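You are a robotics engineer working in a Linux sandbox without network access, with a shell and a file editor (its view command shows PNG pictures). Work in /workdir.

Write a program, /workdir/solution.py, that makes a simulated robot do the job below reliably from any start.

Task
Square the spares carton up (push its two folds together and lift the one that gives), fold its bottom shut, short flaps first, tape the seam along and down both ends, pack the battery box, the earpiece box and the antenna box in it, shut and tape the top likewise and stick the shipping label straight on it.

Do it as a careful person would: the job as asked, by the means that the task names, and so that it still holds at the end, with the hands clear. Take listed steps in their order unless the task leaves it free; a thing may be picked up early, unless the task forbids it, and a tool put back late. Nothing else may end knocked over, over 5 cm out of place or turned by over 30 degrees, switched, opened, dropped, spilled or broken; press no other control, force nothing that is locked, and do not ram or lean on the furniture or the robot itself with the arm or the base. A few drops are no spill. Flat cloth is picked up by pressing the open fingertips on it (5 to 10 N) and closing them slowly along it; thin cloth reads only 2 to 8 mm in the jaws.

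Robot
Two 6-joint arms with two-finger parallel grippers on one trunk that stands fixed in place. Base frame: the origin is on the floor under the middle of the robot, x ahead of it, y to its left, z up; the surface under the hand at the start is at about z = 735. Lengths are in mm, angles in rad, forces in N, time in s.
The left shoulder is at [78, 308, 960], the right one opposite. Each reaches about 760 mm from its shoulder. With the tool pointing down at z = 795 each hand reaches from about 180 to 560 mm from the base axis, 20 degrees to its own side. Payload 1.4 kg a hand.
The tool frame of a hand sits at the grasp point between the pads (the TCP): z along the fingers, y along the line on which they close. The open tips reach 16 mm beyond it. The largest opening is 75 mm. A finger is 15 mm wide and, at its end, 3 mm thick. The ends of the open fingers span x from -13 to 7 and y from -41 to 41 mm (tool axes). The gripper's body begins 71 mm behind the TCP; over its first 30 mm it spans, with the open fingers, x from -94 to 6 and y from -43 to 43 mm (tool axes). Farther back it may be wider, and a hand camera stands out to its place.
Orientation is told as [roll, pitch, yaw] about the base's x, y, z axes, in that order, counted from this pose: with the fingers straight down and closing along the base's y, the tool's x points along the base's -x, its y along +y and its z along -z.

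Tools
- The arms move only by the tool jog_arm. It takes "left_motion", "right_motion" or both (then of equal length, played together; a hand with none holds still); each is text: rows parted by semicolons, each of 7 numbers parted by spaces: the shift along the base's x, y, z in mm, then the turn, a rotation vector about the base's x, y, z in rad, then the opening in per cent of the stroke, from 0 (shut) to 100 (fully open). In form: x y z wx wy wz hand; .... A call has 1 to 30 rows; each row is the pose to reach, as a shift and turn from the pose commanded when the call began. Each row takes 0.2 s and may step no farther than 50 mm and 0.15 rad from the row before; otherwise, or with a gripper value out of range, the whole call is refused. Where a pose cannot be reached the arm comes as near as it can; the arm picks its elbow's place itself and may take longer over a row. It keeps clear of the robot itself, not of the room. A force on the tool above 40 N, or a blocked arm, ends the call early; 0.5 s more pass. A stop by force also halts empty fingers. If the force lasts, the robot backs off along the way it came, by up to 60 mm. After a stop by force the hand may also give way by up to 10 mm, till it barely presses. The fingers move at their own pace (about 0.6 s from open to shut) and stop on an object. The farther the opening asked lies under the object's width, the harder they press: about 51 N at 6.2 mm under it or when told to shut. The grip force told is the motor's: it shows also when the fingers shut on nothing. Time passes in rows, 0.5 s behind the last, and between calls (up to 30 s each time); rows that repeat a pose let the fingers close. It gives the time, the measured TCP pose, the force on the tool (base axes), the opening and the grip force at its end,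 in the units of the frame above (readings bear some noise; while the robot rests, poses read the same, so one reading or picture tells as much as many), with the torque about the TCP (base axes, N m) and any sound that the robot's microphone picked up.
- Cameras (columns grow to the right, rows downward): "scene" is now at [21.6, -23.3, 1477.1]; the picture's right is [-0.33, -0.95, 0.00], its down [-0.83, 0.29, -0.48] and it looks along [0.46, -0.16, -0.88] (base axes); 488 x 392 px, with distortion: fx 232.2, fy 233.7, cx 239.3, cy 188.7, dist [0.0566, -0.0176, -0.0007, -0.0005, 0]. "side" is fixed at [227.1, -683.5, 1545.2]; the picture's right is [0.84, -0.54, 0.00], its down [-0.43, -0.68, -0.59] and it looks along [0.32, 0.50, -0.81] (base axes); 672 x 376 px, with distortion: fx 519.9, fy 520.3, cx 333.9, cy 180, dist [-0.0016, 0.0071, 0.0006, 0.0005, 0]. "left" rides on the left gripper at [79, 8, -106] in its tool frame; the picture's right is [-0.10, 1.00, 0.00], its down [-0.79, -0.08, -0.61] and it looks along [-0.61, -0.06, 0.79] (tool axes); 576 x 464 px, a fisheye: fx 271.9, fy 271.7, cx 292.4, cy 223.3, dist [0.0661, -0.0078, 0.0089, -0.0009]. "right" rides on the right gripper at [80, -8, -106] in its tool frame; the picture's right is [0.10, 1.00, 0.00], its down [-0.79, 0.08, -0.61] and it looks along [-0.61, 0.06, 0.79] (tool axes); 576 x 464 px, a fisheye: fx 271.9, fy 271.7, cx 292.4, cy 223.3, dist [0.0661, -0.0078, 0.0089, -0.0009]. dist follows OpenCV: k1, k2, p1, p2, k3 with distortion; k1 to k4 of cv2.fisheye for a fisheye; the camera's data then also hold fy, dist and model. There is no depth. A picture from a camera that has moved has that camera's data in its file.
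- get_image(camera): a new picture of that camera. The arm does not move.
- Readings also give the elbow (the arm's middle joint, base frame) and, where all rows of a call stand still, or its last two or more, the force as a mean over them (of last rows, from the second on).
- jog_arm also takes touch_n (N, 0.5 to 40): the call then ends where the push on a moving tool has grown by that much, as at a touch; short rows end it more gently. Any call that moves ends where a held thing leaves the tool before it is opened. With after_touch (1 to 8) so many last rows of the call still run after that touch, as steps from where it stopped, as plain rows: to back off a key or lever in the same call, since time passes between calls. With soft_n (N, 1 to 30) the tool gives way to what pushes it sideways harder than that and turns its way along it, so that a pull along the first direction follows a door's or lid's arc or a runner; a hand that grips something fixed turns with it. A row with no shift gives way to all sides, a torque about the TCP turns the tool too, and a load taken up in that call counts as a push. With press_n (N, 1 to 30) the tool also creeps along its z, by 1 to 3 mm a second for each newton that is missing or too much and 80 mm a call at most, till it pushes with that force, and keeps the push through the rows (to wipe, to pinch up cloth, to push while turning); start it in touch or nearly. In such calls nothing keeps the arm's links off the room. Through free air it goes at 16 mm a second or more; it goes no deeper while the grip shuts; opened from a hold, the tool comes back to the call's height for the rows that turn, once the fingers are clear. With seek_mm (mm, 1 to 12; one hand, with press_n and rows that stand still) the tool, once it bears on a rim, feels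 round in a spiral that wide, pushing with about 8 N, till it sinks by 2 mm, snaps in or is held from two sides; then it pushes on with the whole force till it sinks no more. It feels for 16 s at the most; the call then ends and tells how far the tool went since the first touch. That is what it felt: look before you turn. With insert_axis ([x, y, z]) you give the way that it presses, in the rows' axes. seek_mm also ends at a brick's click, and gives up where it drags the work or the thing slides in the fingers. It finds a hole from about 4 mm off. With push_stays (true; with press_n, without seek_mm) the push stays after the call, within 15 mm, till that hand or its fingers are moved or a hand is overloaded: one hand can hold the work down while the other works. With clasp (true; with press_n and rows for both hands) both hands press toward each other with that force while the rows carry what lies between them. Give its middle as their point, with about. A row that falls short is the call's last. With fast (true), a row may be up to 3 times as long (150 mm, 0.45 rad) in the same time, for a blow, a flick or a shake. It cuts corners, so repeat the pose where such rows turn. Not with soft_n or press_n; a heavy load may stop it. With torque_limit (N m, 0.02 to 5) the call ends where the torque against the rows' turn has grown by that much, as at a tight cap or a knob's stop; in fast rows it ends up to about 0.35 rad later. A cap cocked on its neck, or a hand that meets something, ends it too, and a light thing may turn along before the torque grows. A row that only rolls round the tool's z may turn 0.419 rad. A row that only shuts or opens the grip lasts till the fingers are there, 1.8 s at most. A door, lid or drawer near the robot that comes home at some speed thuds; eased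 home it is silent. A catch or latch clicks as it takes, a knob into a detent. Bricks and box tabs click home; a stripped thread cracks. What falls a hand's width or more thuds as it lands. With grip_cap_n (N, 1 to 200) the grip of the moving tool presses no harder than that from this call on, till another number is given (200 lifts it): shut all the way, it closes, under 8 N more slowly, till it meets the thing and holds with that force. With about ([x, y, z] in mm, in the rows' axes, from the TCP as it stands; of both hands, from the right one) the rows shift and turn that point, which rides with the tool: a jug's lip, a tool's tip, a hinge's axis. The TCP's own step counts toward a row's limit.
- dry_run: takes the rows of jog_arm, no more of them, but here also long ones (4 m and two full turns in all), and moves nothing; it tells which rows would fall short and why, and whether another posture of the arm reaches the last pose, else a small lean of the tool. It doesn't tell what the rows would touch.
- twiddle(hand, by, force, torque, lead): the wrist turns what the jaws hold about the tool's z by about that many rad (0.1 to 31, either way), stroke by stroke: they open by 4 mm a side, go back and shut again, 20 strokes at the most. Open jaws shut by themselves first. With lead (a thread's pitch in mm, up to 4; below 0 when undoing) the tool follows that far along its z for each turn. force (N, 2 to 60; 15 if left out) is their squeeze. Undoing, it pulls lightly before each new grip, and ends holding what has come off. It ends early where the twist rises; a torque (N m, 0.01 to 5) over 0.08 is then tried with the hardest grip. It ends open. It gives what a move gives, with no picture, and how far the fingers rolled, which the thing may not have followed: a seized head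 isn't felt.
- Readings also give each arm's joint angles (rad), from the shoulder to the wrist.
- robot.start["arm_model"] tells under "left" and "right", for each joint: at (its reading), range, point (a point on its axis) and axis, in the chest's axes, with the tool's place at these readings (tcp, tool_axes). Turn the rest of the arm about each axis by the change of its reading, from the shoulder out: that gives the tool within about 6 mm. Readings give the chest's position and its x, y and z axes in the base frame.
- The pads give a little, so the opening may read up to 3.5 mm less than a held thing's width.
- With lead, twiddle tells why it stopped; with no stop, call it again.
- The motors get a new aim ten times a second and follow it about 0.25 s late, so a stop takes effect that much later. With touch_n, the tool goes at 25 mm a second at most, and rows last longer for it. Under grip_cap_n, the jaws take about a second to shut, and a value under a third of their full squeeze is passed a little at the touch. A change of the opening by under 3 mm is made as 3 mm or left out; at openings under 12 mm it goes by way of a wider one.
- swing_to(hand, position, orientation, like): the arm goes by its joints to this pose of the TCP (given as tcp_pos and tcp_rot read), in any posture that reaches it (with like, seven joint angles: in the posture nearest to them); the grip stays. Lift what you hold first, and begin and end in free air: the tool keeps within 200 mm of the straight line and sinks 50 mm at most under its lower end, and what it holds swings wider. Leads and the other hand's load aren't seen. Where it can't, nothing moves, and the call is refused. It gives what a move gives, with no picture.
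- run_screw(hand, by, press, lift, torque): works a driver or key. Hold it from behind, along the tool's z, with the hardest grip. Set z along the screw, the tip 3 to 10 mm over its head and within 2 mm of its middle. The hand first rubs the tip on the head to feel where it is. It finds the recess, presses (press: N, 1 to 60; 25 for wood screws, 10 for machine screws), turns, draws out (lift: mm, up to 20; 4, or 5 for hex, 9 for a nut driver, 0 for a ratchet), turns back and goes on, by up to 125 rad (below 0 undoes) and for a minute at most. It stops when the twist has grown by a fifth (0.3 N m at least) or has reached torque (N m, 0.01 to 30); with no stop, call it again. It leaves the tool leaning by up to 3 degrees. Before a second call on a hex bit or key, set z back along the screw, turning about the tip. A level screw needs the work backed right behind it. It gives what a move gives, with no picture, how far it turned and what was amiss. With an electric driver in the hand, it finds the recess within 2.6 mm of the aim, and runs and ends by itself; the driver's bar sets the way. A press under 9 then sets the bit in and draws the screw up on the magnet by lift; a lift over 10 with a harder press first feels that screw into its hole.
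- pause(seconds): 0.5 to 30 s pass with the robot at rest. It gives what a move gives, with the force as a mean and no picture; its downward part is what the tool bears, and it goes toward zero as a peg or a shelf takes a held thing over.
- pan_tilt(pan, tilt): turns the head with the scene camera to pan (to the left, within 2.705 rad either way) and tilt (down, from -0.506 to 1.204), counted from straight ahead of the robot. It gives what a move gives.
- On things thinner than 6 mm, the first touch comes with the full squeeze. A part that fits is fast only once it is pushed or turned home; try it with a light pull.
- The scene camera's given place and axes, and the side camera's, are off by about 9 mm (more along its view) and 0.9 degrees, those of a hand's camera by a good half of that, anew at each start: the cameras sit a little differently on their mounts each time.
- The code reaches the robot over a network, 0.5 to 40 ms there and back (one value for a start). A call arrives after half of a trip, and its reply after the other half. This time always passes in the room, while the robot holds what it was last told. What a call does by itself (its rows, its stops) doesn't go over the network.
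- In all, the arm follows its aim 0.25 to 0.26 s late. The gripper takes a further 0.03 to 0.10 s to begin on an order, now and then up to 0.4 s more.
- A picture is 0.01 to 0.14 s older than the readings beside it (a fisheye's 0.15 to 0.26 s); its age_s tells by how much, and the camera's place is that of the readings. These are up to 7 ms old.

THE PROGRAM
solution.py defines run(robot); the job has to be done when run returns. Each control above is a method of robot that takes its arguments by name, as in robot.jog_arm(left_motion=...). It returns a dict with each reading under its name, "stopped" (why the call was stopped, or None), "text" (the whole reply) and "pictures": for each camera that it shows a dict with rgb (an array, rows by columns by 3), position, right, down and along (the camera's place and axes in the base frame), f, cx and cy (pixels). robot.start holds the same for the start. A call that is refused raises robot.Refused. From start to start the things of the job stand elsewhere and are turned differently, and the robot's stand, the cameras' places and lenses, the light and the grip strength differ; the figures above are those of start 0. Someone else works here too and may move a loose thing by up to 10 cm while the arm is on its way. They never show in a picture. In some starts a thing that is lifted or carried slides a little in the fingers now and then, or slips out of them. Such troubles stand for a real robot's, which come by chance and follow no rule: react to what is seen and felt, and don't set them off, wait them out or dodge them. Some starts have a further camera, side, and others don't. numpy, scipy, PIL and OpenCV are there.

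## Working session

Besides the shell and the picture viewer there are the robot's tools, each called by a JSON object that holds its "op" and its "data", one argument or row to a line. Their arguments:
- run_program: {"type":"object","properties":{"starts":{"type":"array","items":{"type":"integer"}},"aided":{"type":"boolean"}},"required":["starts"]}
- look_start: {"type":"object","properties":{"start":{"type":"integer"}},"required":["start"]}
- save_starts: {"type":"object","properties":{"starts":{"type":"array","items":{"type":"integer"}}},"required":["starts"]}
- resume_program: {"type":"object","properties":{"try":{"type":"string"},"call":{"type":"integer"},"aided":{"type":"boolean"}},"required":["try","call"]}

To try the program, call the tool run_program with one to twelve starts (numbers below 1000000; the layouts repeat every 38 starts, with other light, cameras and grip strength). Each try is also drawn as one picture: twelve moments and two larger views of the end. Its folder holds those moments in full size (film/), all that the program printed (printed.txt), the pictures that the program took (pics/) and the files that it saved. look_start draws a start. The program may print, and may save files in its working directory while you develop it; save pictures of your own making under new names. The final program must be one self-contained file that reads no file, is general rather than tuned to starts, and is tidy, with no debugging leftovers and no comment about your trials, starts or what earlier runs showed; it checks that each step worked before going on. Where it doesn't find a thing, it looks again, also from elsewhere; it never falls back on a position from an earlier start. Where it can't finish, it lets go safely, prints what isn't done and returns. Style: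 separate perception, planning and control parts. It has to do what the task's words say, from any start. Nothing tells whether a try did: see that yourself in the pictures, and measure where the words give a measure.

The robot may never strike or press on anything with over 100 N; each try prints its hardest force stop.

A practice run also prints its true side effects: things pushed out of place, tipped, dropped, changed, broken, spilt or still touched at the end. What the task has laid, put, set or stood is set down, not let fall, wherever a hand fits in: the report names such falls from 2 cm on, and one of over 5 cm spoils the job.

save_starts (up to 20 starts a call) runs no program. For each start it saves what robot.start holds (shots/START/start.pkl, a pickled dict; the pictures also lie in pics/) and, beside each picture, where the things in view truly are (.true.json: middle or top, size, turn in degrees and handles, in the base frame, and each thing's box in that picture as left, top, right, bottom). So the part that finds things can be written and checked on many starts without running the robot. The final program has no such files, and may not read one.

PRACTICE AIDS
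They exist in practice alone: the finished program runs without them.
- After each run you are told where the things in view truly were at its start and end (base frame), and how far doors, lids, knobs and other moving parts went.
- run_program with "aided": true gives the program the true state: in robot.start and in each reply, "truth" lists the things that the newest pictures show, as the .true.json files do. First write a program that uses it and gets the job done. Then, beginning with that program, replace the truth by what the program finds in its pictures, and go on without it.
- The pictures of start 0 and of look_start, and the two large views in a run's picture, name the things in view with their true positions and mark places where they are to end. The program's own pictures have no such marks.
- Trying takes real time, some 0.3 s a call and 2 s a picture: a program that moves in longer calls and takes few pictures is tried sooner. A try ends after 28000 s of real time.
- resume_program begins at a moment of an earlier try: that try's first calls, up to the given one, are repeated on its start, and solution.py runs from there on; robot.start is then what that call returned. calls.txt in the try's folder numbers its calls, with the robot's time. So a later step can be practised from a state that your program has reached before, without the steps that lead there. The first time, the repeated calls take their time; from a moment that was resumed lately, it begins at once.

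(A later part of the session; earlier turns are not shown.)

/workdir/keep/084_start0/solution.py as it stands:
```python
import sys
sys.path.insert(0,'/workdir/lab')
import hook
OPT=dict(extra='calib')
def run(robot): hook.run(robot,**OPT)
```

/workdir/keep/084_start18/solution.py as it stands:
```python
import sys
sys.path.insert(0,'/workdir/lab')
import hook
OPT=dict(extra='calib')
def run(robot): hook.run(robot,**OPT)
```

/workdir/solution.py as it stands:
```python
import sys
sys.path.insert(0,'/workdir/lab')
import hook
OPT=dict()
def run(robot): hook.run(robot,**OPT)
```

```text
truly, at the start (base frame, mm): battery box middle [464.0, -25.0, 749.0], turned 2.0 degrees; spares carton inside top [455.0, -195.0, 823.0], turned -90.0 degrees; earpiece box middle [484.0, 137.0, 751.0], turned 156.0 degrees; antenna box middle [388.0, 114.0, 748.0], turned -113.0 degrees; shipping label middle [650.0, 50.0, 810.0], turned -90.0 degrees; spares carton left bottom flap middle [410.0, -160.0, 744.0], turned to 0.0 degrees (shut 90.0, open 0.0); spares carton front bottom flap middle [406.0, -195.0, 737.0], turned to 0.0 degrees (shut 90.0, open 0.0); spares carton left wall middle [500.0, -160.0, 744.0], turned to 2.0 degrees (shut 90.0, open 0.0); spares carton back bottom flap middle [406.0, -365.0, 747.0], turned to 0.0 degrees (shut 90.0, open 0.0); spares carton right bottom flap middle [410.0, -400.0, 740.0], turned to -0.0 degrees (shut 90.0, open 0.0); spares carton back wall middle [500.0, -365.0, 747.0], turned to 178.0 degrees (shut 90.0, open 0.0); spares carton left top flap middle [590.0, -160.0, 744.0], turned to 0.0 degrees (shut 90.0, open 0.0); spares carton front top flap middle [594.0, -195.0, 737.0], turned to 0.0 degrees (shut 90.0, open 0.0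); spares carton right wall middle [500.0, -400.0, 740.0], turned to 2.0 degrees (shut 90.0, open 0.0); spares carton back top flap middle [594.0, -365.0, 747.0], turned to 0.0 degrees (shut 90.0, open 0.0)
truly, at the end (base frame, mm): spares carton middle [541.0, -127.0, 787.0], turned -43.0 degrees; battery box middle [452.0, -240.0, 755.0], turned -46.0 degrees; spares carton inside top [482.0, -190.0, 743.0], turned -43.0 degrees; earpiece box middle [537.0, -161.0, 757.0], turned 140.0 degrees; antenna box middle [477.0, -188.0, 755.0], turned -42.0 degrees; shipping label middle [518.0, -161.0, 851.0], turned -135.0 degrees; spares carton left top flap middle [425.0, -137.0, 834.0], turned to 90.6 degrees (shut 90.0, open 0.0); spares carton front top flap middle [512.0, -158.0, 838.0], turned to 90.3 degrees (shut 90.0, open 0.0); spares carton back top flap middle [454.0, -223.0, 838.0], turned to 90.3 degrees (shut 90.0, open 0.0); spares carton left wall middle [393.0, -108.0, 787.0], turned to 89.4 degrees (shut 90.0, open 0.0); spares carton left bottom flap middle [425.0, -137.0, 740.0], turned to 89.7 degrees (shut 90.0, open 0.0); spares carton front bottom flap middle [512.0, -158.0, 737.0], turned to 90.0 degrees (shut 90.0, open 0.0); spares carton right top flap middle [540.0, -245.0, 834.0], turned to 90.7 degrees (shut 90.0, open 0.0); spares carton back wall middle [424.0, -255.0, 787.0], turned to 90.6 degrees (shut 90.0, open 0.0); spares carton back bottom flap middle [454.0, -223.0, 737.0], turned to 90.0 degrees (shut 90.0, open 0.0); spares carton right bottom flap middle [540.0, -245.0, 740.0], turned to 89.7 degrees (shut 90.0, open 0.0)
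truly, parts that move: spares carton left bottom flap turns from 90 (shut) to 0 (open) degrees: 0 at the start, -1.5 to 148.3 on the way, 89.7 at the end; spares carton front bottom flap turns from 90 (shut) to 0 (open) degrees: 0 at the start, -0.2 to 90.3 on the way, 90 at the end; spares carton left wall turns from 90 (shut) to 0 (open) degrees: 2 at the start, 2 to 135 on the way, 89.4 at the end; spares carton back bottom flap turns from 90 (shut) to 0 (open) degrees: 0 at the start, -10 to 90.3 on the way, 90 at the end; spares carton right bottom flap turns from 90 (shut) to 0 (open) degrees: -0 at the start, -0 to 142.6 on the way, 89.7 at the end; spares carton back wall turns from 90 (shut) to 0 (open) degrees: 178 at the start, 45 to 178 on the way, 90.6 at the end; spares carton left top flap turns from 90 (shut) to 0 (open) degrees: 0 at the start, 0 to 148.7 on the way, 90.6 at the end; spares carton front top flap turns from 90 (shut) to 0 (open) degrees: 0 at the start, -2.5 to 90.3 on the way, 90.3 at the end
ab/sol.py", line 2218, in repeat
    if step():
       ~~~~^^
  File "/workdir/lab/hook.py", line 95, in g
    log('== %d %s @%d t%.0f cpu%.0f real%.0f'%(i,what,spy.n,spy.t,time.process_time(),time.time()-t0)); return step()
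                                                                                                               ~~~~^^
  File "/workdir/lab/sol.py", line 2794, in label
    self.lay_label(workable(laying, 'lay the label'))
    ~~~~~~~~~~~~~~^^^^^^^^^^^^^^^^^^^^^^^^^^^^^^^^^^^
  File "/workdir/lab/sol.py", line 2816, in lay_label
    way = self.dab(carton.at(35, LABEL_LANE, 4))
                   ^^^^^^
NameError: name 'carton' is not defined. Did you mean: 'self.carton'?

start 2: the program ran to its end; ended at 1098 s after 567 calls; force stops 0; side effects: ship carton left is still touched; picture: runs/104_start2/film.png
truly, at the start (base frame, mm): spares carton middle [469.0, -236.0, 737.0], turned -99.0 degrees; battery box middle [399.0, -10.0, 749.0], turned -22.0 degrees; spares carton inside top [425.0, -229.0, 823.0], turned -99.0 degrees; earpiece box middle [375.0, 135.0, 751.0], turned -84.0 degrees; antenna box middle [530.0, -31.0, 748.0], turned -146.0 degrees; shipping label middle [665.0, 59.0, 810.0], turned -88.0 degrees; spares carton front bottom flap middle [377.0, -221.0, 737.0], turned to 0.0 degrees (shut 90.0, open 0.0); spares carton left bottom flap middle [386.0, -187.0, 744.0], turned to 0.0 degrees (shut 90.0, open 0.0); spares carton back bottom flap middle [350.0, -389.0, 747.0], turned to 0.0 degrees (shut 90.0, open 0.0); spares carton right bottom flap middle [348.0, -424.0, 740.0], turned to -0.0 degrees (shut 90.0, open 0.0); spares carton left wall middle [475.0, -201.0, 744.0], turned to 2.0 degrees (shut 90.0, open 0.0); spares carton back wall middle [442.0, -403.0, 747.0], turned to 178.0 degrees (shut 90.0, open 0.0); spares carton right wall middle [437.0, -438.0, 740.0], turned to 2.0 degrees (shut 90.0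, open 0.0); spares carton left top flap middle [564.0, -215.0, 744.0], turned to 0.0 degrees (shut 90.0, open 0.0); spares carton front top flap middle [562.0, -251.0, 737.0], turned to 0.0 degrees (shut 90.0, open 0.0); spares carton back top flap middle [535.0, -418.0, 747.0], turned to 0.0 degrees (shut 90.0, open 0.0)
truly, at the end (base frame, mm): spares carton middle [284.0, 98.0, 788.0], turned -2.0 degrees; battery box middle [295.0, -48.0, 755.0], turned -1.0 degrees; spares carton inside top [281.0, 11.0, 743.0], turned -2.0 degrees; earpiece box middle [295.0, 67.0, 757.0], turned 3.0 degrees; antenna box middle [278.0, 6.0, 755.0], turned 1.0 degrees; shipping label middle [665.0, 59.0, 810.0], turned -88.0 degrees; red tape gun middle [473.0, -678.0, 764.0], turned 15.0 degrees
truly, parts that move: spares carton front bottom flap turns from 90 (shut) to 0 (open) degrees: 0 at the start, -0.3 to 90.3 on the way, 89.9 at the end; spares carton left bottom flap turns from 90 (shut) to 0 (open) degrees: 0 at the start, -1.5 to 146.3 on the way, 89.7 at the end; spares carton back bottom flap turns from 90 (shut) to 0 (open) degrees: 0 at the start, -11 to 90.3 on the way, 90 at the end; spares carton right bottom flap turns from 90 (shut) to 0 (open) degrees: -0 at the start, -0 to 146.2 on the way, 89.7 at the end; spares carton left wall turns from 90 (shut) to 0 (open) degrees: 2 at the start, 2 to 135 on the way, 88.3 at the end; spares carton back wall turns from 90 (shut) to 0 (open) degrees: 178 at the start, 45 to 178 on the way, 91.7 at the end; spares carton right wall turns from 90 (shut) to 0 (open) degrees: 2 at the start, 2 to 135 on the way, 88.3 at the end; spares carton left top flap turns from 90 (shut) to 0 (open) degrees: 0 at the start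, 0 to 145.9 on the way, 89.8 at the end
#534 Trouble: the carton was not found.
#550 Trouble: the carton was not found.
#566 Trouble: the carton was not found.

start 3: the program ran to its end; ended at 1096 s after 566 calls; force stops 0; side effects: ship label is still touched; picture: runs/104_start3/film.png
truly, at the start (base frame, mm): spares carton middle [537.0, -185.0, 737.0], turned -95.0 degrees; battery box middle [631.0, -2.0, 749.0], turned 3.0 degrees; spares carton inside top [492.0, -181.0, 823.0], turned -95.0 degrees; earpiece box middle [654.0, 159.0, 751.0], turned -179.0 degrees; antenna box middle [502.0, 131.0, 748.0], turned 165.0 degrees; shipping label middle [776.0, 73.0, 810.0], turned -72.0 degrees; spares carton left bottom flap middle [450.0, -142.0, 744.0], turned to 0.0 degrees (shut 90.0, open 0.0); spares carton front bottom flap middle [443.0, -177.0, 737.0], turned to 0.0 degrees (shut 90.0, open 0.0); spares carton back bottom flap middle [429.0, -346.0, 747.0], turned to 0.0 degrees (shut 90.0, open 0.0); spares carton left wall middle [540.0, -150.0, 744.0], turned to 2.0 degrees (shut 90.0, open 0.0); spares carton right bottom flap middle [430.0, -381.0, 740.0], turned to -0.0 degrees (shut 90.0, open 0.0); spares carton back wall middle [523.0, -354.0, 747.0], turned to 178.0 degrees (shut 90.0, open 0.0); spares carton right wall middle [520.0, -389.0, 740.0], turned to 2.0 degrees (shut 90.0, open 0.0); spares carton left top flap middle [630.0, -157.0, 744.0], turned to 0.0 degrees (shut 90.0, open 0.0); spares carton front top flap middle [630.0, -192.0, 737.0], turned to 0.0 degrees (shut 90.0, open 0.0)
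truly, at the end (base frame, mm): spares carton middle [553.0, -124.0, 787.0], turned -42.0 degrees; battery box middle [476.0, -236.0, 755.0], turned -57.0 degrees; spares carton inside top [495.0, -188.0, 743.0], turned -42.0 degrees; earpiece box middle [550.0, -164.0, 757.0], turned 146.0 degrees; antenna box middle [496.0, -181.0, 755.0], turned 138.0 degrees; shipping label middle [532.0, -154.0, 855.0], turned -135.0 degrees; spares carton front top flap middle [524.0, -156.0, 838.0], turned to 90.3 degrees (shut 90.0, open 0.0); spares carton left top flap middle [439.0, -136.0, 834.0], turned to 90.0 degrees (shut 90.0, open 0.0); spares carton back top flap middle [469.0, -223.0, 838.0], turned to 90.2 degrees (shut 90.0, open 0.0); spares carton left wall middle [406.0, -108.0, 787.0], turned to 88.6 degrees (shut 90.0, open 0.0); spares carton front bottom flap middle [524.0, -156.0, 737.0], turned to 90.0 degrees (shut 90.0, open 0.0); spares carton left bottom flap middle [439.0, -136.0, 740.0], turned to 89.7 degrees (shut 90.0, open 0.0); spares carton right top flap middle [554.0, -243.0, 834.0], turned to 90.0 degrees (shut 90.0, open 0.0); spares carton back wall middle [440.0, -255.0, 787.0], turned to 91.4 degrees (shut 90.0, open 0.0); spares carton back bottom flap middle [469.0, -223.0, 737.0], turned to 90.0 degrees (shut 90.0, open 0.0); spares carton right bottom flap middle [554.0, -243.0, 740.0], turned to 89.7 degrees (shut 90.0, open 0.0)
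truly, parts that move: spares carton left bottom flap turns from 90 (shut) to 0 (open) degrees: 0 at the start, 0 to 146.4 on the way, 89.7 at the end; spares carton front bottom flap turns from 90 (shut) to 0 (open) degrees: 0 at the start, -0.4 to 90.3 on the way, 90 at the end; spares carton back bottom flap turns from 90 (shut) to 0 (open) degrees: 0 at the start, -11.3 to 90.3 on the way, 90 at the end; spares carton left wall turns from 90 (shut) to 0 (open) degrees: 2 at the start, 2 to 135 on the way, 88.6 at the end; spares carton right bottom flap turns from 90 (shut) to 0 (open) degrees: -0 at the start, -0 to 151 on the way, 89.7 at the end; spares carton back wall turns from 90 (shut) to 0 (open) degrees: 178 at the start, 45 to 178 on the way, 91.4 at the end; spares carton right wall turns from 90 (shut) to 0 (open) degrees: 2 at the start, 2 to 135 on the way, 88.6 at the end; spares carton left top flap turns from 90 (shut) to 0 (open) degrees: 0 at the start, 0 to 146.3 on the way, 90 at the end
#73 Trouble: the tape gun's handle is not between the fingers.
ab/sol.py", line 2218, in repeat
    if step():
       ~~~~^^
  File "/workdir/lab/hook.py", line 95, in g
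    log('== %d %s @%d t%.0f cpu%.0f real%.0f'%(i,what,spy.n,spy.t,time.process_time(),time.time()-t0)); return step()
                                                                                                               ~~~~^^
  File "/workdir/lab/sol.py", line 2794, in label
    self.lay_label(workable(laying, 'lay the label'))
    ~~~~~~~~~~~~~~^^^^^^^^^^^^^^^^^^^^^^^^^^^^^^^^^^^
  File "/workdir/lab/sol.py", line 2816, in lay_label
    way = self.dab(carton.at(35, LABEL_LANE, 4))
                   ^^^^^^
NameError: name 'carton' is not defined. Did you mean: 'self.carton'?

start 18: the program ran to its end; ended at 341 s after 188 calls; force stops 0; side effects: none; picture: runs/104_start18/film.png
truly, at the start (base frame, mm): spares carton middle [515.0, -261.0, 737.0], turned -92.0 degrees; battery box middle [454.0, -61.0, 749.0], turned -18.0 degrees; spares carton inside top [471.0, -259.0, 823.0], turned -92.0 degrees; earpiece box middle [604.0, -65.0, 751.0], turned -56.0 degrees; antenna box middle [442.0, 84.0, 748.0], turned 110.0 degrees; shipping label middle [718.0, 52.0, 810.0], turned -73.0 degrees; spares carton left bottom flap middle [426.0, -223.0, 744.0], turned to 0.0 degrees (shut 90.0, open 0.0); spares carton front bottom flap middle [421.0, -258.0, 737.0], turned to 0.0 degrees (shut 90.0, open 0.0); spares carton left wall middle [516.0, -226.0, 744.0], turned to 2.0 degrees (shut 90.0, open 0.0); spares carton back bottom flap middle [417.0, -428.0, 747.0], turned to 0.0 degrees (shut 90.0, open 0.0); spares carton right bottom flap middle [419.0, -463.0, 740.0], turned to -0.0 degrees (shut 90.0, open 0.0); spares carton back wall middle [510.0, -430.0, 747.0], turned to 178.0 degrees (shut 90.0, open 0.0);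 spares carton left top flap middle [606.0, -228.0, 744.0], turned to 0.0 degrees (shut 90.0, open 0.0); spares carton front top flap middle [609.0, -263.0, 737.0], turned to 0.0 degrees (shut 90.0, open 0.0); spares carton right wall middle [509.0, -466.0, 740.0], turned to 2.0 degrees (shut 90.0, open 0.0); spares carton back top flap middle [604.0, -433.0, 747.0], turned to 0.0 degrees (shut 90.0, open 0.0)
truly, at the end (base frame, mm): spares carton middle [445.0, -240.0, 737.0], turned -86.0 degrees; battery box middle [573.0, 55.0, 749.0], turned -48.0 degrees; spares carton inside top [400.0, -243.0, 823.0], turned -86.0 degrees; earpiece box middle [486.0, 131.0, 751.0], turned -103.0 degrees; antenna box middle [597.0, 126.0, 748.0], turned 139.0 degrees; shipping label middle [718.0, 52.0, 810.0], turned -73.0 degrees; spares carton left bottom flap middle [349.0, -151.0, 820.0], turned to 0.3 degrees (shut 90.0, open 0.0); spares carton back bottom flap middle [355.0, -299.0, 902.0], turned to 0.0 degrees (shut 90.0, open 0.0); spares carton left wall middle [438.0, -145.0, 820.0], turned to 71.9 degrees (shut 90.0, open 0.0); spares carton back wall middle [448.0, -293.0, 902.0], turned to 108.1 degrees (shut 90.0, open 0.0); spares carton front bottom flap middle [351.0, -247.0, 737.0], turned to 0.1 degrees (shut 90.0, open 0.0); spares carton left top flap middle [528.0, -139.0, 820.0], turned to -0.0 degrees (shut 90.0, open 0.0); spares carton right bottom flap middle [365.0, -394.0, 819.0], turned to 0.0 degrees (shut 90.0, open 0.0); spares carton back top flap middle [542.0, -287.0, 902.0], turned to 0.0 degrees (shut 90.0, open 0.0); spares carton right wall middle [455.0, -388.0, 819.0], turned to 71.9 degrees (shut 90.0, open 0.0); spares carton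 front top flap middle [538.0, -234.0, 737.0], turned to 0.1 degrees (shut 90.0, open 0.0)
truly, parts that move: spares carton left bottom flap turns from 90 (shut) to 0 (open) degrees: 0 at the start, 0 to 0.3 on the way, 0.3 at the end; spares carton front bottom flap turns from 90 (shut) to 0 (open) degrees: 0 at the start, 0 to 0.1 on the way, 0.1 at the end; spares carton left wall turns from 90 (shut) to 0 (open) degrees: 2 at the start, 2 to 130.1 on the way, 71.9 at the end; spares carton back bottom flap turns from 90 (shut) to 0 (open) degrees: 0 at the start, 0 to 0 on the way, 0 at the end; spares carton right bottom flap turns from 90 (shut) to 0 (open) degrees: -0 at the start, -0 to -0 on the way, 0 at the end; spares carton back wall turns from 90 (shut) to 0 (open) degrees: 178 at the start, 49.9 to 178 on the way, 108.1 at the end; spares carton left top flap turns from 90 (shut) to 0 (open) degrees: 0 at the start, 0 to 0 on the way, -0 at the end; spares carton front top flap turns from 90 (shut) to 0 (open) degrees: 0 at the start, 0 to 0.1 on the way, 0.1 at the end
#171 Trouble: the flap is not between the fingers.
#179 Trouble: the flap is not between the fingers.
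#187 Trouble: the flap is not between the fingers.

start 27: the program ran to its end; ended at 270 s after 192 calls; force stops 3, the hardest at 40 N; side effects: ship carton is still touched; ship carton back is still touched; picture: runs/104_start27/film.png
truly, at the start (base frame, mm): spares carton middle [400.0, -195.0, 737.0], turned -90.0 degrees; battery box middle [413.0, -3.0, 749.0], turned -147.0 degrees; spares carton inside top [355.0, -195.0, 823.0], turned -90.0 degrees; earpiece box middle [492.0, 173.0, 751.0], turned 6.0 degrees; antenna box middle [275.0, 130.0, 748.0], turned -44.0 degrees; shipping label middle [550.0, 50.0, 810.0], turned -90.0 degrees; spares carton left bottom flap middle [310.0, -160.0, 744.0], turned to 0.0 degrees (shut 90.0, open 0.0); spares carton front bottom flap middle [306.0, -195.0, 737.0], turned to 0.0 degrees (shut 90.0, open 0.0); spares carton left wall middle [400.0, -160.0, 744.0], turned to 2.0 degrees (shut 90.0, open 0.0); spares carton back bottom flap middle [306.0, -365.0, 747.0], turned to 0.0 degrees (shut 90.0, open 0.0); spares carton left top flap middle [490.0, -160.0, 744.0], turned to 0.0 degrees (shut 90.0, open 0.0); spares carton front top flap middle [494.0, -195.0, 737.0], turned to 0.0 degrees (shut 90.0, open 0.0); spares carton back wall middle [400.0, -365.0, 747.0], turned to 178.0 degrees (shut 90.0, open 0.0); spares carton right bottom flap middle [310.0, -400.0, 740.0], turned to -0.0 degrees (shut 90.0, open 0.0); spares carton right wall middle [400.0, -400.0, 740.0], turned to 2.0 degrees (shut 90.0, open 0.0); spares carton back top flap middle [494.0, -365.0, 747.0], turned to 0.0 degrees (shut 90.0, open 0.0)
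truly, at the end (base frame, mm): spares carton middle [406.0, -238.0, 738.0], turned -103.0 degrees; battery box middle [402.0, 140.0, 749.0], turned -88.0 degrees; spares carton inside top [363.0, -229.0, 825.0], turned -103.0 degrees; earpiece box middle [492.0, 173.0, 751.0], turned 6.0 degrees; antenna box middle [275.0, 130.0, 748.0], turned -44.0 degrees; shipping label middle [550.0, 50.0, 810.0], turned -90.0 degrees; spares carton right wall middle [361.0, -438.0, 739.0], turned to 2.0 degrees (shut 90.0, open 0.0); spares carton left wall middle [414.0, -204.0, 746.0], turned to 2.0 degrees (shut 90.0, open 0.0); spares carton left bottom flap middle [326.0, -184.0, 746.0], turned to 0.2 degrees (shut 90.0, open 0.0); spares carton back wall middle [369.0, -404.0, 746.0], turned to 178.0 degrees (shut 90.0, open 0.0); spares carton right top flap middle [449.0, -458.0, 739.0], turned to 0.2 degrees (shut 90.0, open 0.0); red tape gun middle [371.0, -659.0, 764.0], turned 36.0 degrees; spares carton right bottom flap middle [273.0, -418.0, 739.0], turned to -0.0 degrees (shut 90.0, open 0.0); spares carton front bottom flap middle [315.0, -217.0, 738.0], turned to 0.1 degrees (shut 90.0, open 0.0); spares carton left top flap middle [502.0, -224.0, 746.0], turned to -0.2 degrees (shut 90.0, open 0.0); spares carton back top flap middle [460.0, -425.0, 746.0], turned to 0.1 degrees (shut 90.0, open 0.0)
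truly, parts that move: spares carton left bottom flap turns from 90 (shut) to 0 (open) degrees: 0 at the start, 0 to 0.3 on the way, 0.2 at the end; spares carton front bottom flap turns from 90 (shut) to 0 (open) degrees: 0 at the start, 0 to 0.2 on the way, 0.1 at the end; spares carton left wall turns from 90 (shut) to 0 (open) degrees: 2 at the start, 2 to 4 on the way, 2 at the end; spares carton back bottom flap turns from 90 (shut) to 0 (open) degrees: 0 at the start, 0 to 0.4 on the way, 0.3 at the end; spares carton left top flap turns from 90 (shut) to 0 (open) degrees: 0 at the start, -0.2 to 0.2 on the way, -0.2 at the end; spares carton front top flap turns from 90 (shut) to 0 (open) degrees: 0 at the start, 0 to 0.6 on the way, 0.5 at the end; spares carton back wall turns from 90 (shut) to 0 (open) degrees: 178 at the start, 176 to 178 on the way, 178 at the end; spares carton right bottom flap turns from 90 (shut) to 0 (open) degrees: -0 at the start, -0 to 0.1 on the way, -0 at the end
#117 Trouble: a move ended early: stopped in row 2 (left hand): the force on the tool passed it
#154 Trouble: a move ended early: stopped in row 5 (left hand): the force on the tool passed it
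#191 Trouble: a move ended early: stopped in row 5 (left hand): the force on the tool passed it

start 37: the program ran to its end; ended at 697 s after 396 calls; force stops 0; side effects: none; picture: runs/104_start37/film.png
truly, at the start (base frame, mm): spares carton middle [340.0, -128.0, 737.0], turned -86.0 degrees; battery box middle [299.0, 106.0, 749.0], turned 27.0 degrees; spares carton inside top [296.0, -131.0, 823.0], turned -86.0 degrees; earpiece box middle [467.0, 172.0, 751.0], turned 49.0 degrees; antenna box middle [343.0, 222.0, 748.0], turned -161.0 degrees; shipping label middle [602.0, 131.0, 810.0], turned -108.0 degrees; spares carton left wall middle [338.0, -93.0, 744.0], turned to 2.0 degrees (shut 90.0, open 0.0); spares carton left bottom flap middle [248.0, -99.0, 744.0], turned to 0.0 degrees (shut 90.0, open 0.0); spares carton front bottom flap middle [247.0, -134.0, 737.0], turned to 0.0 degrees (shut 90.0, open 0.0); spares carton left top flap middle [428.0, -87.0, 744.0], turned to 0.0 degrees (shut 90.0, open 0.0); spares carton front top flap middle [434.0, -122.0, 737.0], turned to 0.0 degrees (shut 90.0, open 0.0); spares carton back wall middle [351.0, -298.0, 747.0], turned to 178.0 degrees (shut 90.0, open 0.0); spares carton back bottom flap middle [258.0, -304.0, 747.0], turned to 0.0 degrees (shut 90.0, open 0.0); spares carton back top flap middle [445.0, -292.0, 747.0], turned to 0.0 degrees (shut 90.0, open 0.0); spares carton right wall middle [354.0, -333.0, 740.0], turned to 2.0 degrees (shut 90.0, open 0.0); spares carton right bottom flap middle [264.0, -339.0, 740.0], turned to -0.0 degrees (shut 90.0, open 0.0)
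truly, at the end (base frame, mm): spares carton middle [336.0, -163.0, 910.0], turned -68.0 degrees; battery box middle [299.0, 106.0, 749.0], turned 27.0 degrees; spares carton inside top [378.0, -146.0, 824.0], turned -68.0 degrees; earpiece box middle [467.0, 172.0, 751.0], turned 49.0 degrees; antenna box middle [343.0, 222.0, 748.0], turned -161.0 degrees; shipping label middle [602.0, 131.0, 810.0], turned -108.0 degrees; red tape gun middle [368.0, -579.0, 764.0], turned 40.0 degrees; spares carton right top flap middle [300.0, -311.0, 824.0], turned to -0.2 degrees (shut 90.0, open 0.0); spares carton right wall middle [383.0, -277.0, 824.0], turned to 89.0 degrees (shut 90.0, open 0.0); spares carton front top flap middle [250.0, -199.0, 909.0], turned to 1.7 degrees (shut 90.0, open 0.0); spares carton right bottom flap middle [410.0, -219.0, 823.0], turned to 89.9 degrees (shut 90.0, open 0.0); spares carton front bottom flap middle [383.0, -144.0, 867.0], turned to 90.1 degrees (shut 90.0, open 0.0); spares carton back top flap middle [251.0, -201.0, 738.0], turned to 1.2 degrees (shut 90.0, open 0.0)
truly, parts that move: spares carton left wall turns from 90 (shut) to 0 (open) degrees: 2 at the start, 2 to 135 on the way, 89 at the end; spares carton left bottom flap turns from 90 (shut) to 0 (open) degrees: 0 at the start, 0 to 149.7 on the way, 89.9 at the end; spares carton front bottom flap turns from 90 (shut) to 0 (open) degrees: 0 at the start, -0.2 to 90.3 on the way, 90.1 at the end; spares carton left top flap turns from 90 (shut) to 0 (open) degrees: 0 at the start, -0.9 to 2.2 on the way, 1.5 at the end; spares carton front top flap turns from 90 (shut) to 0 (open) degrees: 0 at the start, -2.5 to 4.9 on the way, 1.7 at the end; spares carton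 back wall turns from 90 (shut) to 0 (open) degrees: 178 at the start, 45 to 178 on the way, 91 at the end; spares carton back bottom flap turns from 90 (shut) to 0 (open) degrees: 0 at the start, -10.7 to 90.3 on the way, 90.2 at the end; spares carton back top flap turns from 90 (shut) to 0 (open) degrees: 0 at the start, -0.4 to 4.8 on the way, 1.2 at the end
#393 Not done: turn the carton over; pack the boxes; fold the top shut; tape the top; stick the

start 15: the program ran to its end; ended at 1069 s after 550 calls; force stops 0; side effects: ship label is still touched; picture: runs/104_start15/film.png
truly, at the start (base frame, mm): spares carton middle [408.0, -106.0, 737.0], turned -5.0 degrees; battery box middle [398.0, 149.0, 749.0], turned -104.0 degrees; spares carton inside top [404.0, -150.0, 823.0], turned -5.0 degrees; earpiece box middle [457.0, 266.0, 751.0], turned 28.0 degrees; antenna box middle [347.0, 303.0, 748.0], turned 59.0 degrees; shipping label middle [592.0, 280.0, 810.0], turned -105.0 degrees; spares carton left wall middle [373.0, -103.0, 744.0], turned to 2.0 degrees (shut 90.0, open 0.0); spares carton left top flap middle [380.0, -13.0, 744.0], turned to 0.0 degrees (shut 90.0, open 0.0); spares carton left bottom flap middle [365.0, -193.0, 744.0], turned to 0.0 degrees (shut 90.0, open 0.0); spares carton front top flap middle [416.0, -12.0, 737.0], turned to 0.0 degrees (shut 90.0, open 0.0); spares carton front bottom flap middle [400.0, -199.0, 737.0], turned to 0.0 degrees (shut 90.0, open 0.0); label feeder middle [617.0, 274.0, 772.0], turned -105.0 degrees; spares carton back wall middle [577.0, -120.0, 747.0], turned to 178.0 degrees (shut 90.0, open 0.0); spares carton back top flap middle [585.0, -27.0, 747.0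], turned to 0.0 degrees (shut 90.0, open 0.0); spares carton back bottom flap middle [569.0, -214.0, 747.0], turned to 0.0 degrees (shut 90.0, open 0.0); spares carton right bottom flap middle [605.0, -213.0, 740.0], turned to -0.0 degrees (shut 90.0, open 0.0)
truly, at the end (base frame, mm): spares carton middle [531.0, -95.0, 787.0], turned -45.0 degrees; battery box middle [435.0, -204.0, 755.0], turned 135.0 degrees; spares carton inside top [470.0, -156.0, 743.0], turned -45.0 degrees; earpiece box middle [513.0, -117.0, 756.0], turned -41.0 degrees; antenna box middle [455.0, -153.0, 755.0], turned -41.0 degrees; shipping label middle [497.0, -138.0, 848.0], turned -135.0 degrees; spares carton front top flap middle [501.0, -125.0, 838.0], turned to 90.3 degrees (shut 90.0, open 0.0); spares carton left top flap middle [414.0, -100.0, 834.0], turned to 90.0 degrees (shut 90.0, open 0.0); spares carton back top flap middle [439.0, -187.0, 838.0], turned to 90.2 degrees (shut 90.0, open 0.0); spares carton left wall middle [384.0, -70.0, 787.0], turned to 90.0 degrees (shut 90.0, open 0.0); spares carton left bottom flap middle [414.0, -100.0, 740.0], turned to 89.7 degrees (shut 90.0, open 0.0); spares carton front bottom flap middle [501.0, -125.0, 737.0], turned to 90.0 degrees (shut 90.0, open 0.0); spares carton right top flap middle [526.0, -211.0, 834.0], turned to 90.0 degrees (shut 90.0, open 0.0); spares carton back wall middle [408.0, -217.0, 787.0], turned to 90.0 degrees (shut 90.0, open 0.0); spares carton back bottom flap middle [439.0, -187.0, 737.0], turned to 90.0 degrees (shut 90.0, open 0.0); spares carton right bottom flap middle [526.0, -211.0, 740.0], turned to 89.7 degrees (shut 90.0, open 0.0)
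truly, parts that move: spares carton left wall turns from 90 (shut) to 0 (open) degrees: 2 at the start, 2 to 135 on the way, 90 at the end; spares carton left top flap turns from 90 (shut) to 0 (open) degrees: 0 at the start, 0 to 139.4 on the way, 90 at the end; spares carton left bottom flap turns from 90 (shut) to 0 (open) degrees: 0 at the start, 0 to 148.4 on the way, 89.7 at the end; spares carton front top flap turns from 90 (shut) to 0 (open) degrees: 0 at the start, -5.2 to 90.3 on the way, 90.3 at the end; spares carton front bottom flap turns from 90 (shut) to 0 (open) degrees: 0 at the start, -0.4 to 90.3 on the way, 90 at the end; spares carton back wall turns from 90 (shut) to 0 (open) degrees: 178 at the start, 45 to 178 on the way, 90 at the end; spares carton back top flap turns from 90 (shut) to 0 (open) degrees: 0 at the start, -3.2 to 90.3 on the way, 90.2 at the end; spares carton back bottom flap turns from 90 (shut) to 0 (open) degrees: 0 at the start, -11.2 to 90.3 on the way, 90 at the end
ab/sol.py", line 2218, in repeat
    if step():
       ~~~~^^
  File "/workdir/lab/hook.py", line 95, in g
    log('== %d %s @%d t%.0f cpu%.0f real%.0f'%(i,what,spy.n,spy.t,time.process_time(),time.time()-t0)); return step()
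                                                                                                               ~~~~^^
  File "/workdir/lab/sol.py", line 2794, in label
    self.lay_label(workable(laying, 'lay the label'))
    ~~~~~~~~~~~~~~^^^^^^^^^^^^^^^^^^^^^^^^^^^^^^^^^^^
  File "/workdir/lab/sol.py", line 2816, in lay_label
    way = self.dab(carton.at(35, LABEL_LANE, 4))
                   ^^^^^^
NameError: name 'carton' is not defined. Did you mean: 'self.carton'?
```

```bash
cd /workdir && cp -r src tmp/src_104 && cat lab/build.py && python3 -c "import pyflakes" ; wc -l src/*
```

```text
"""python3 lab/build.py [final|dev] [TRY CALL]  -> lab/sol.py and solution.py"""
import sys,re,os
parts='geometry things perception planning control eyes job'.split()
text='\n\n'.join(re.sub(r'^from (%s) import \*\n'%'|'.join(parts),'',open(f'/workdir/src/{p}.py').read(),flags=re.M).strip('\n')+'\n' for p in parts)
open('/workdir/lab/sol.py','w').write(text)
a=sys.argv[1:]
if a and a[0]=='final': open('/workdir/solution.py','w').write(text)
elif a and a[0]=='dev':
    open('/workdir/solution.py','w').write(f"import sys\nsys.path.insert(0,'/workdir/lab')\nimport hook\nOPT=dict({','.join(a[1:])})\ndef run(robot): hook.run(robot,**OPT)\n")
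print(len(text.split('\n')),'lines;',sum(len(l)>120 for l in text.split('\n')),'long')
import time,shutil
if a: shutil.copy('/workdir/lab/sol.py','/workdir/keep/src_hist/%s.py'%time.strftime('%d_%H%M%S'))
   219 src/control.py
    93 src/eyes.py
   262 src/geometry.py
   787 src/job.py
   525 src/perception.py
   819 src/planning.py
   252 src/things.py
  2957 totalTraceback (most recent call last):
  File "<string>", line 1, in <module>
    import pyflakes
ModuleNotFoundError: No module named 'pyflakes'
```

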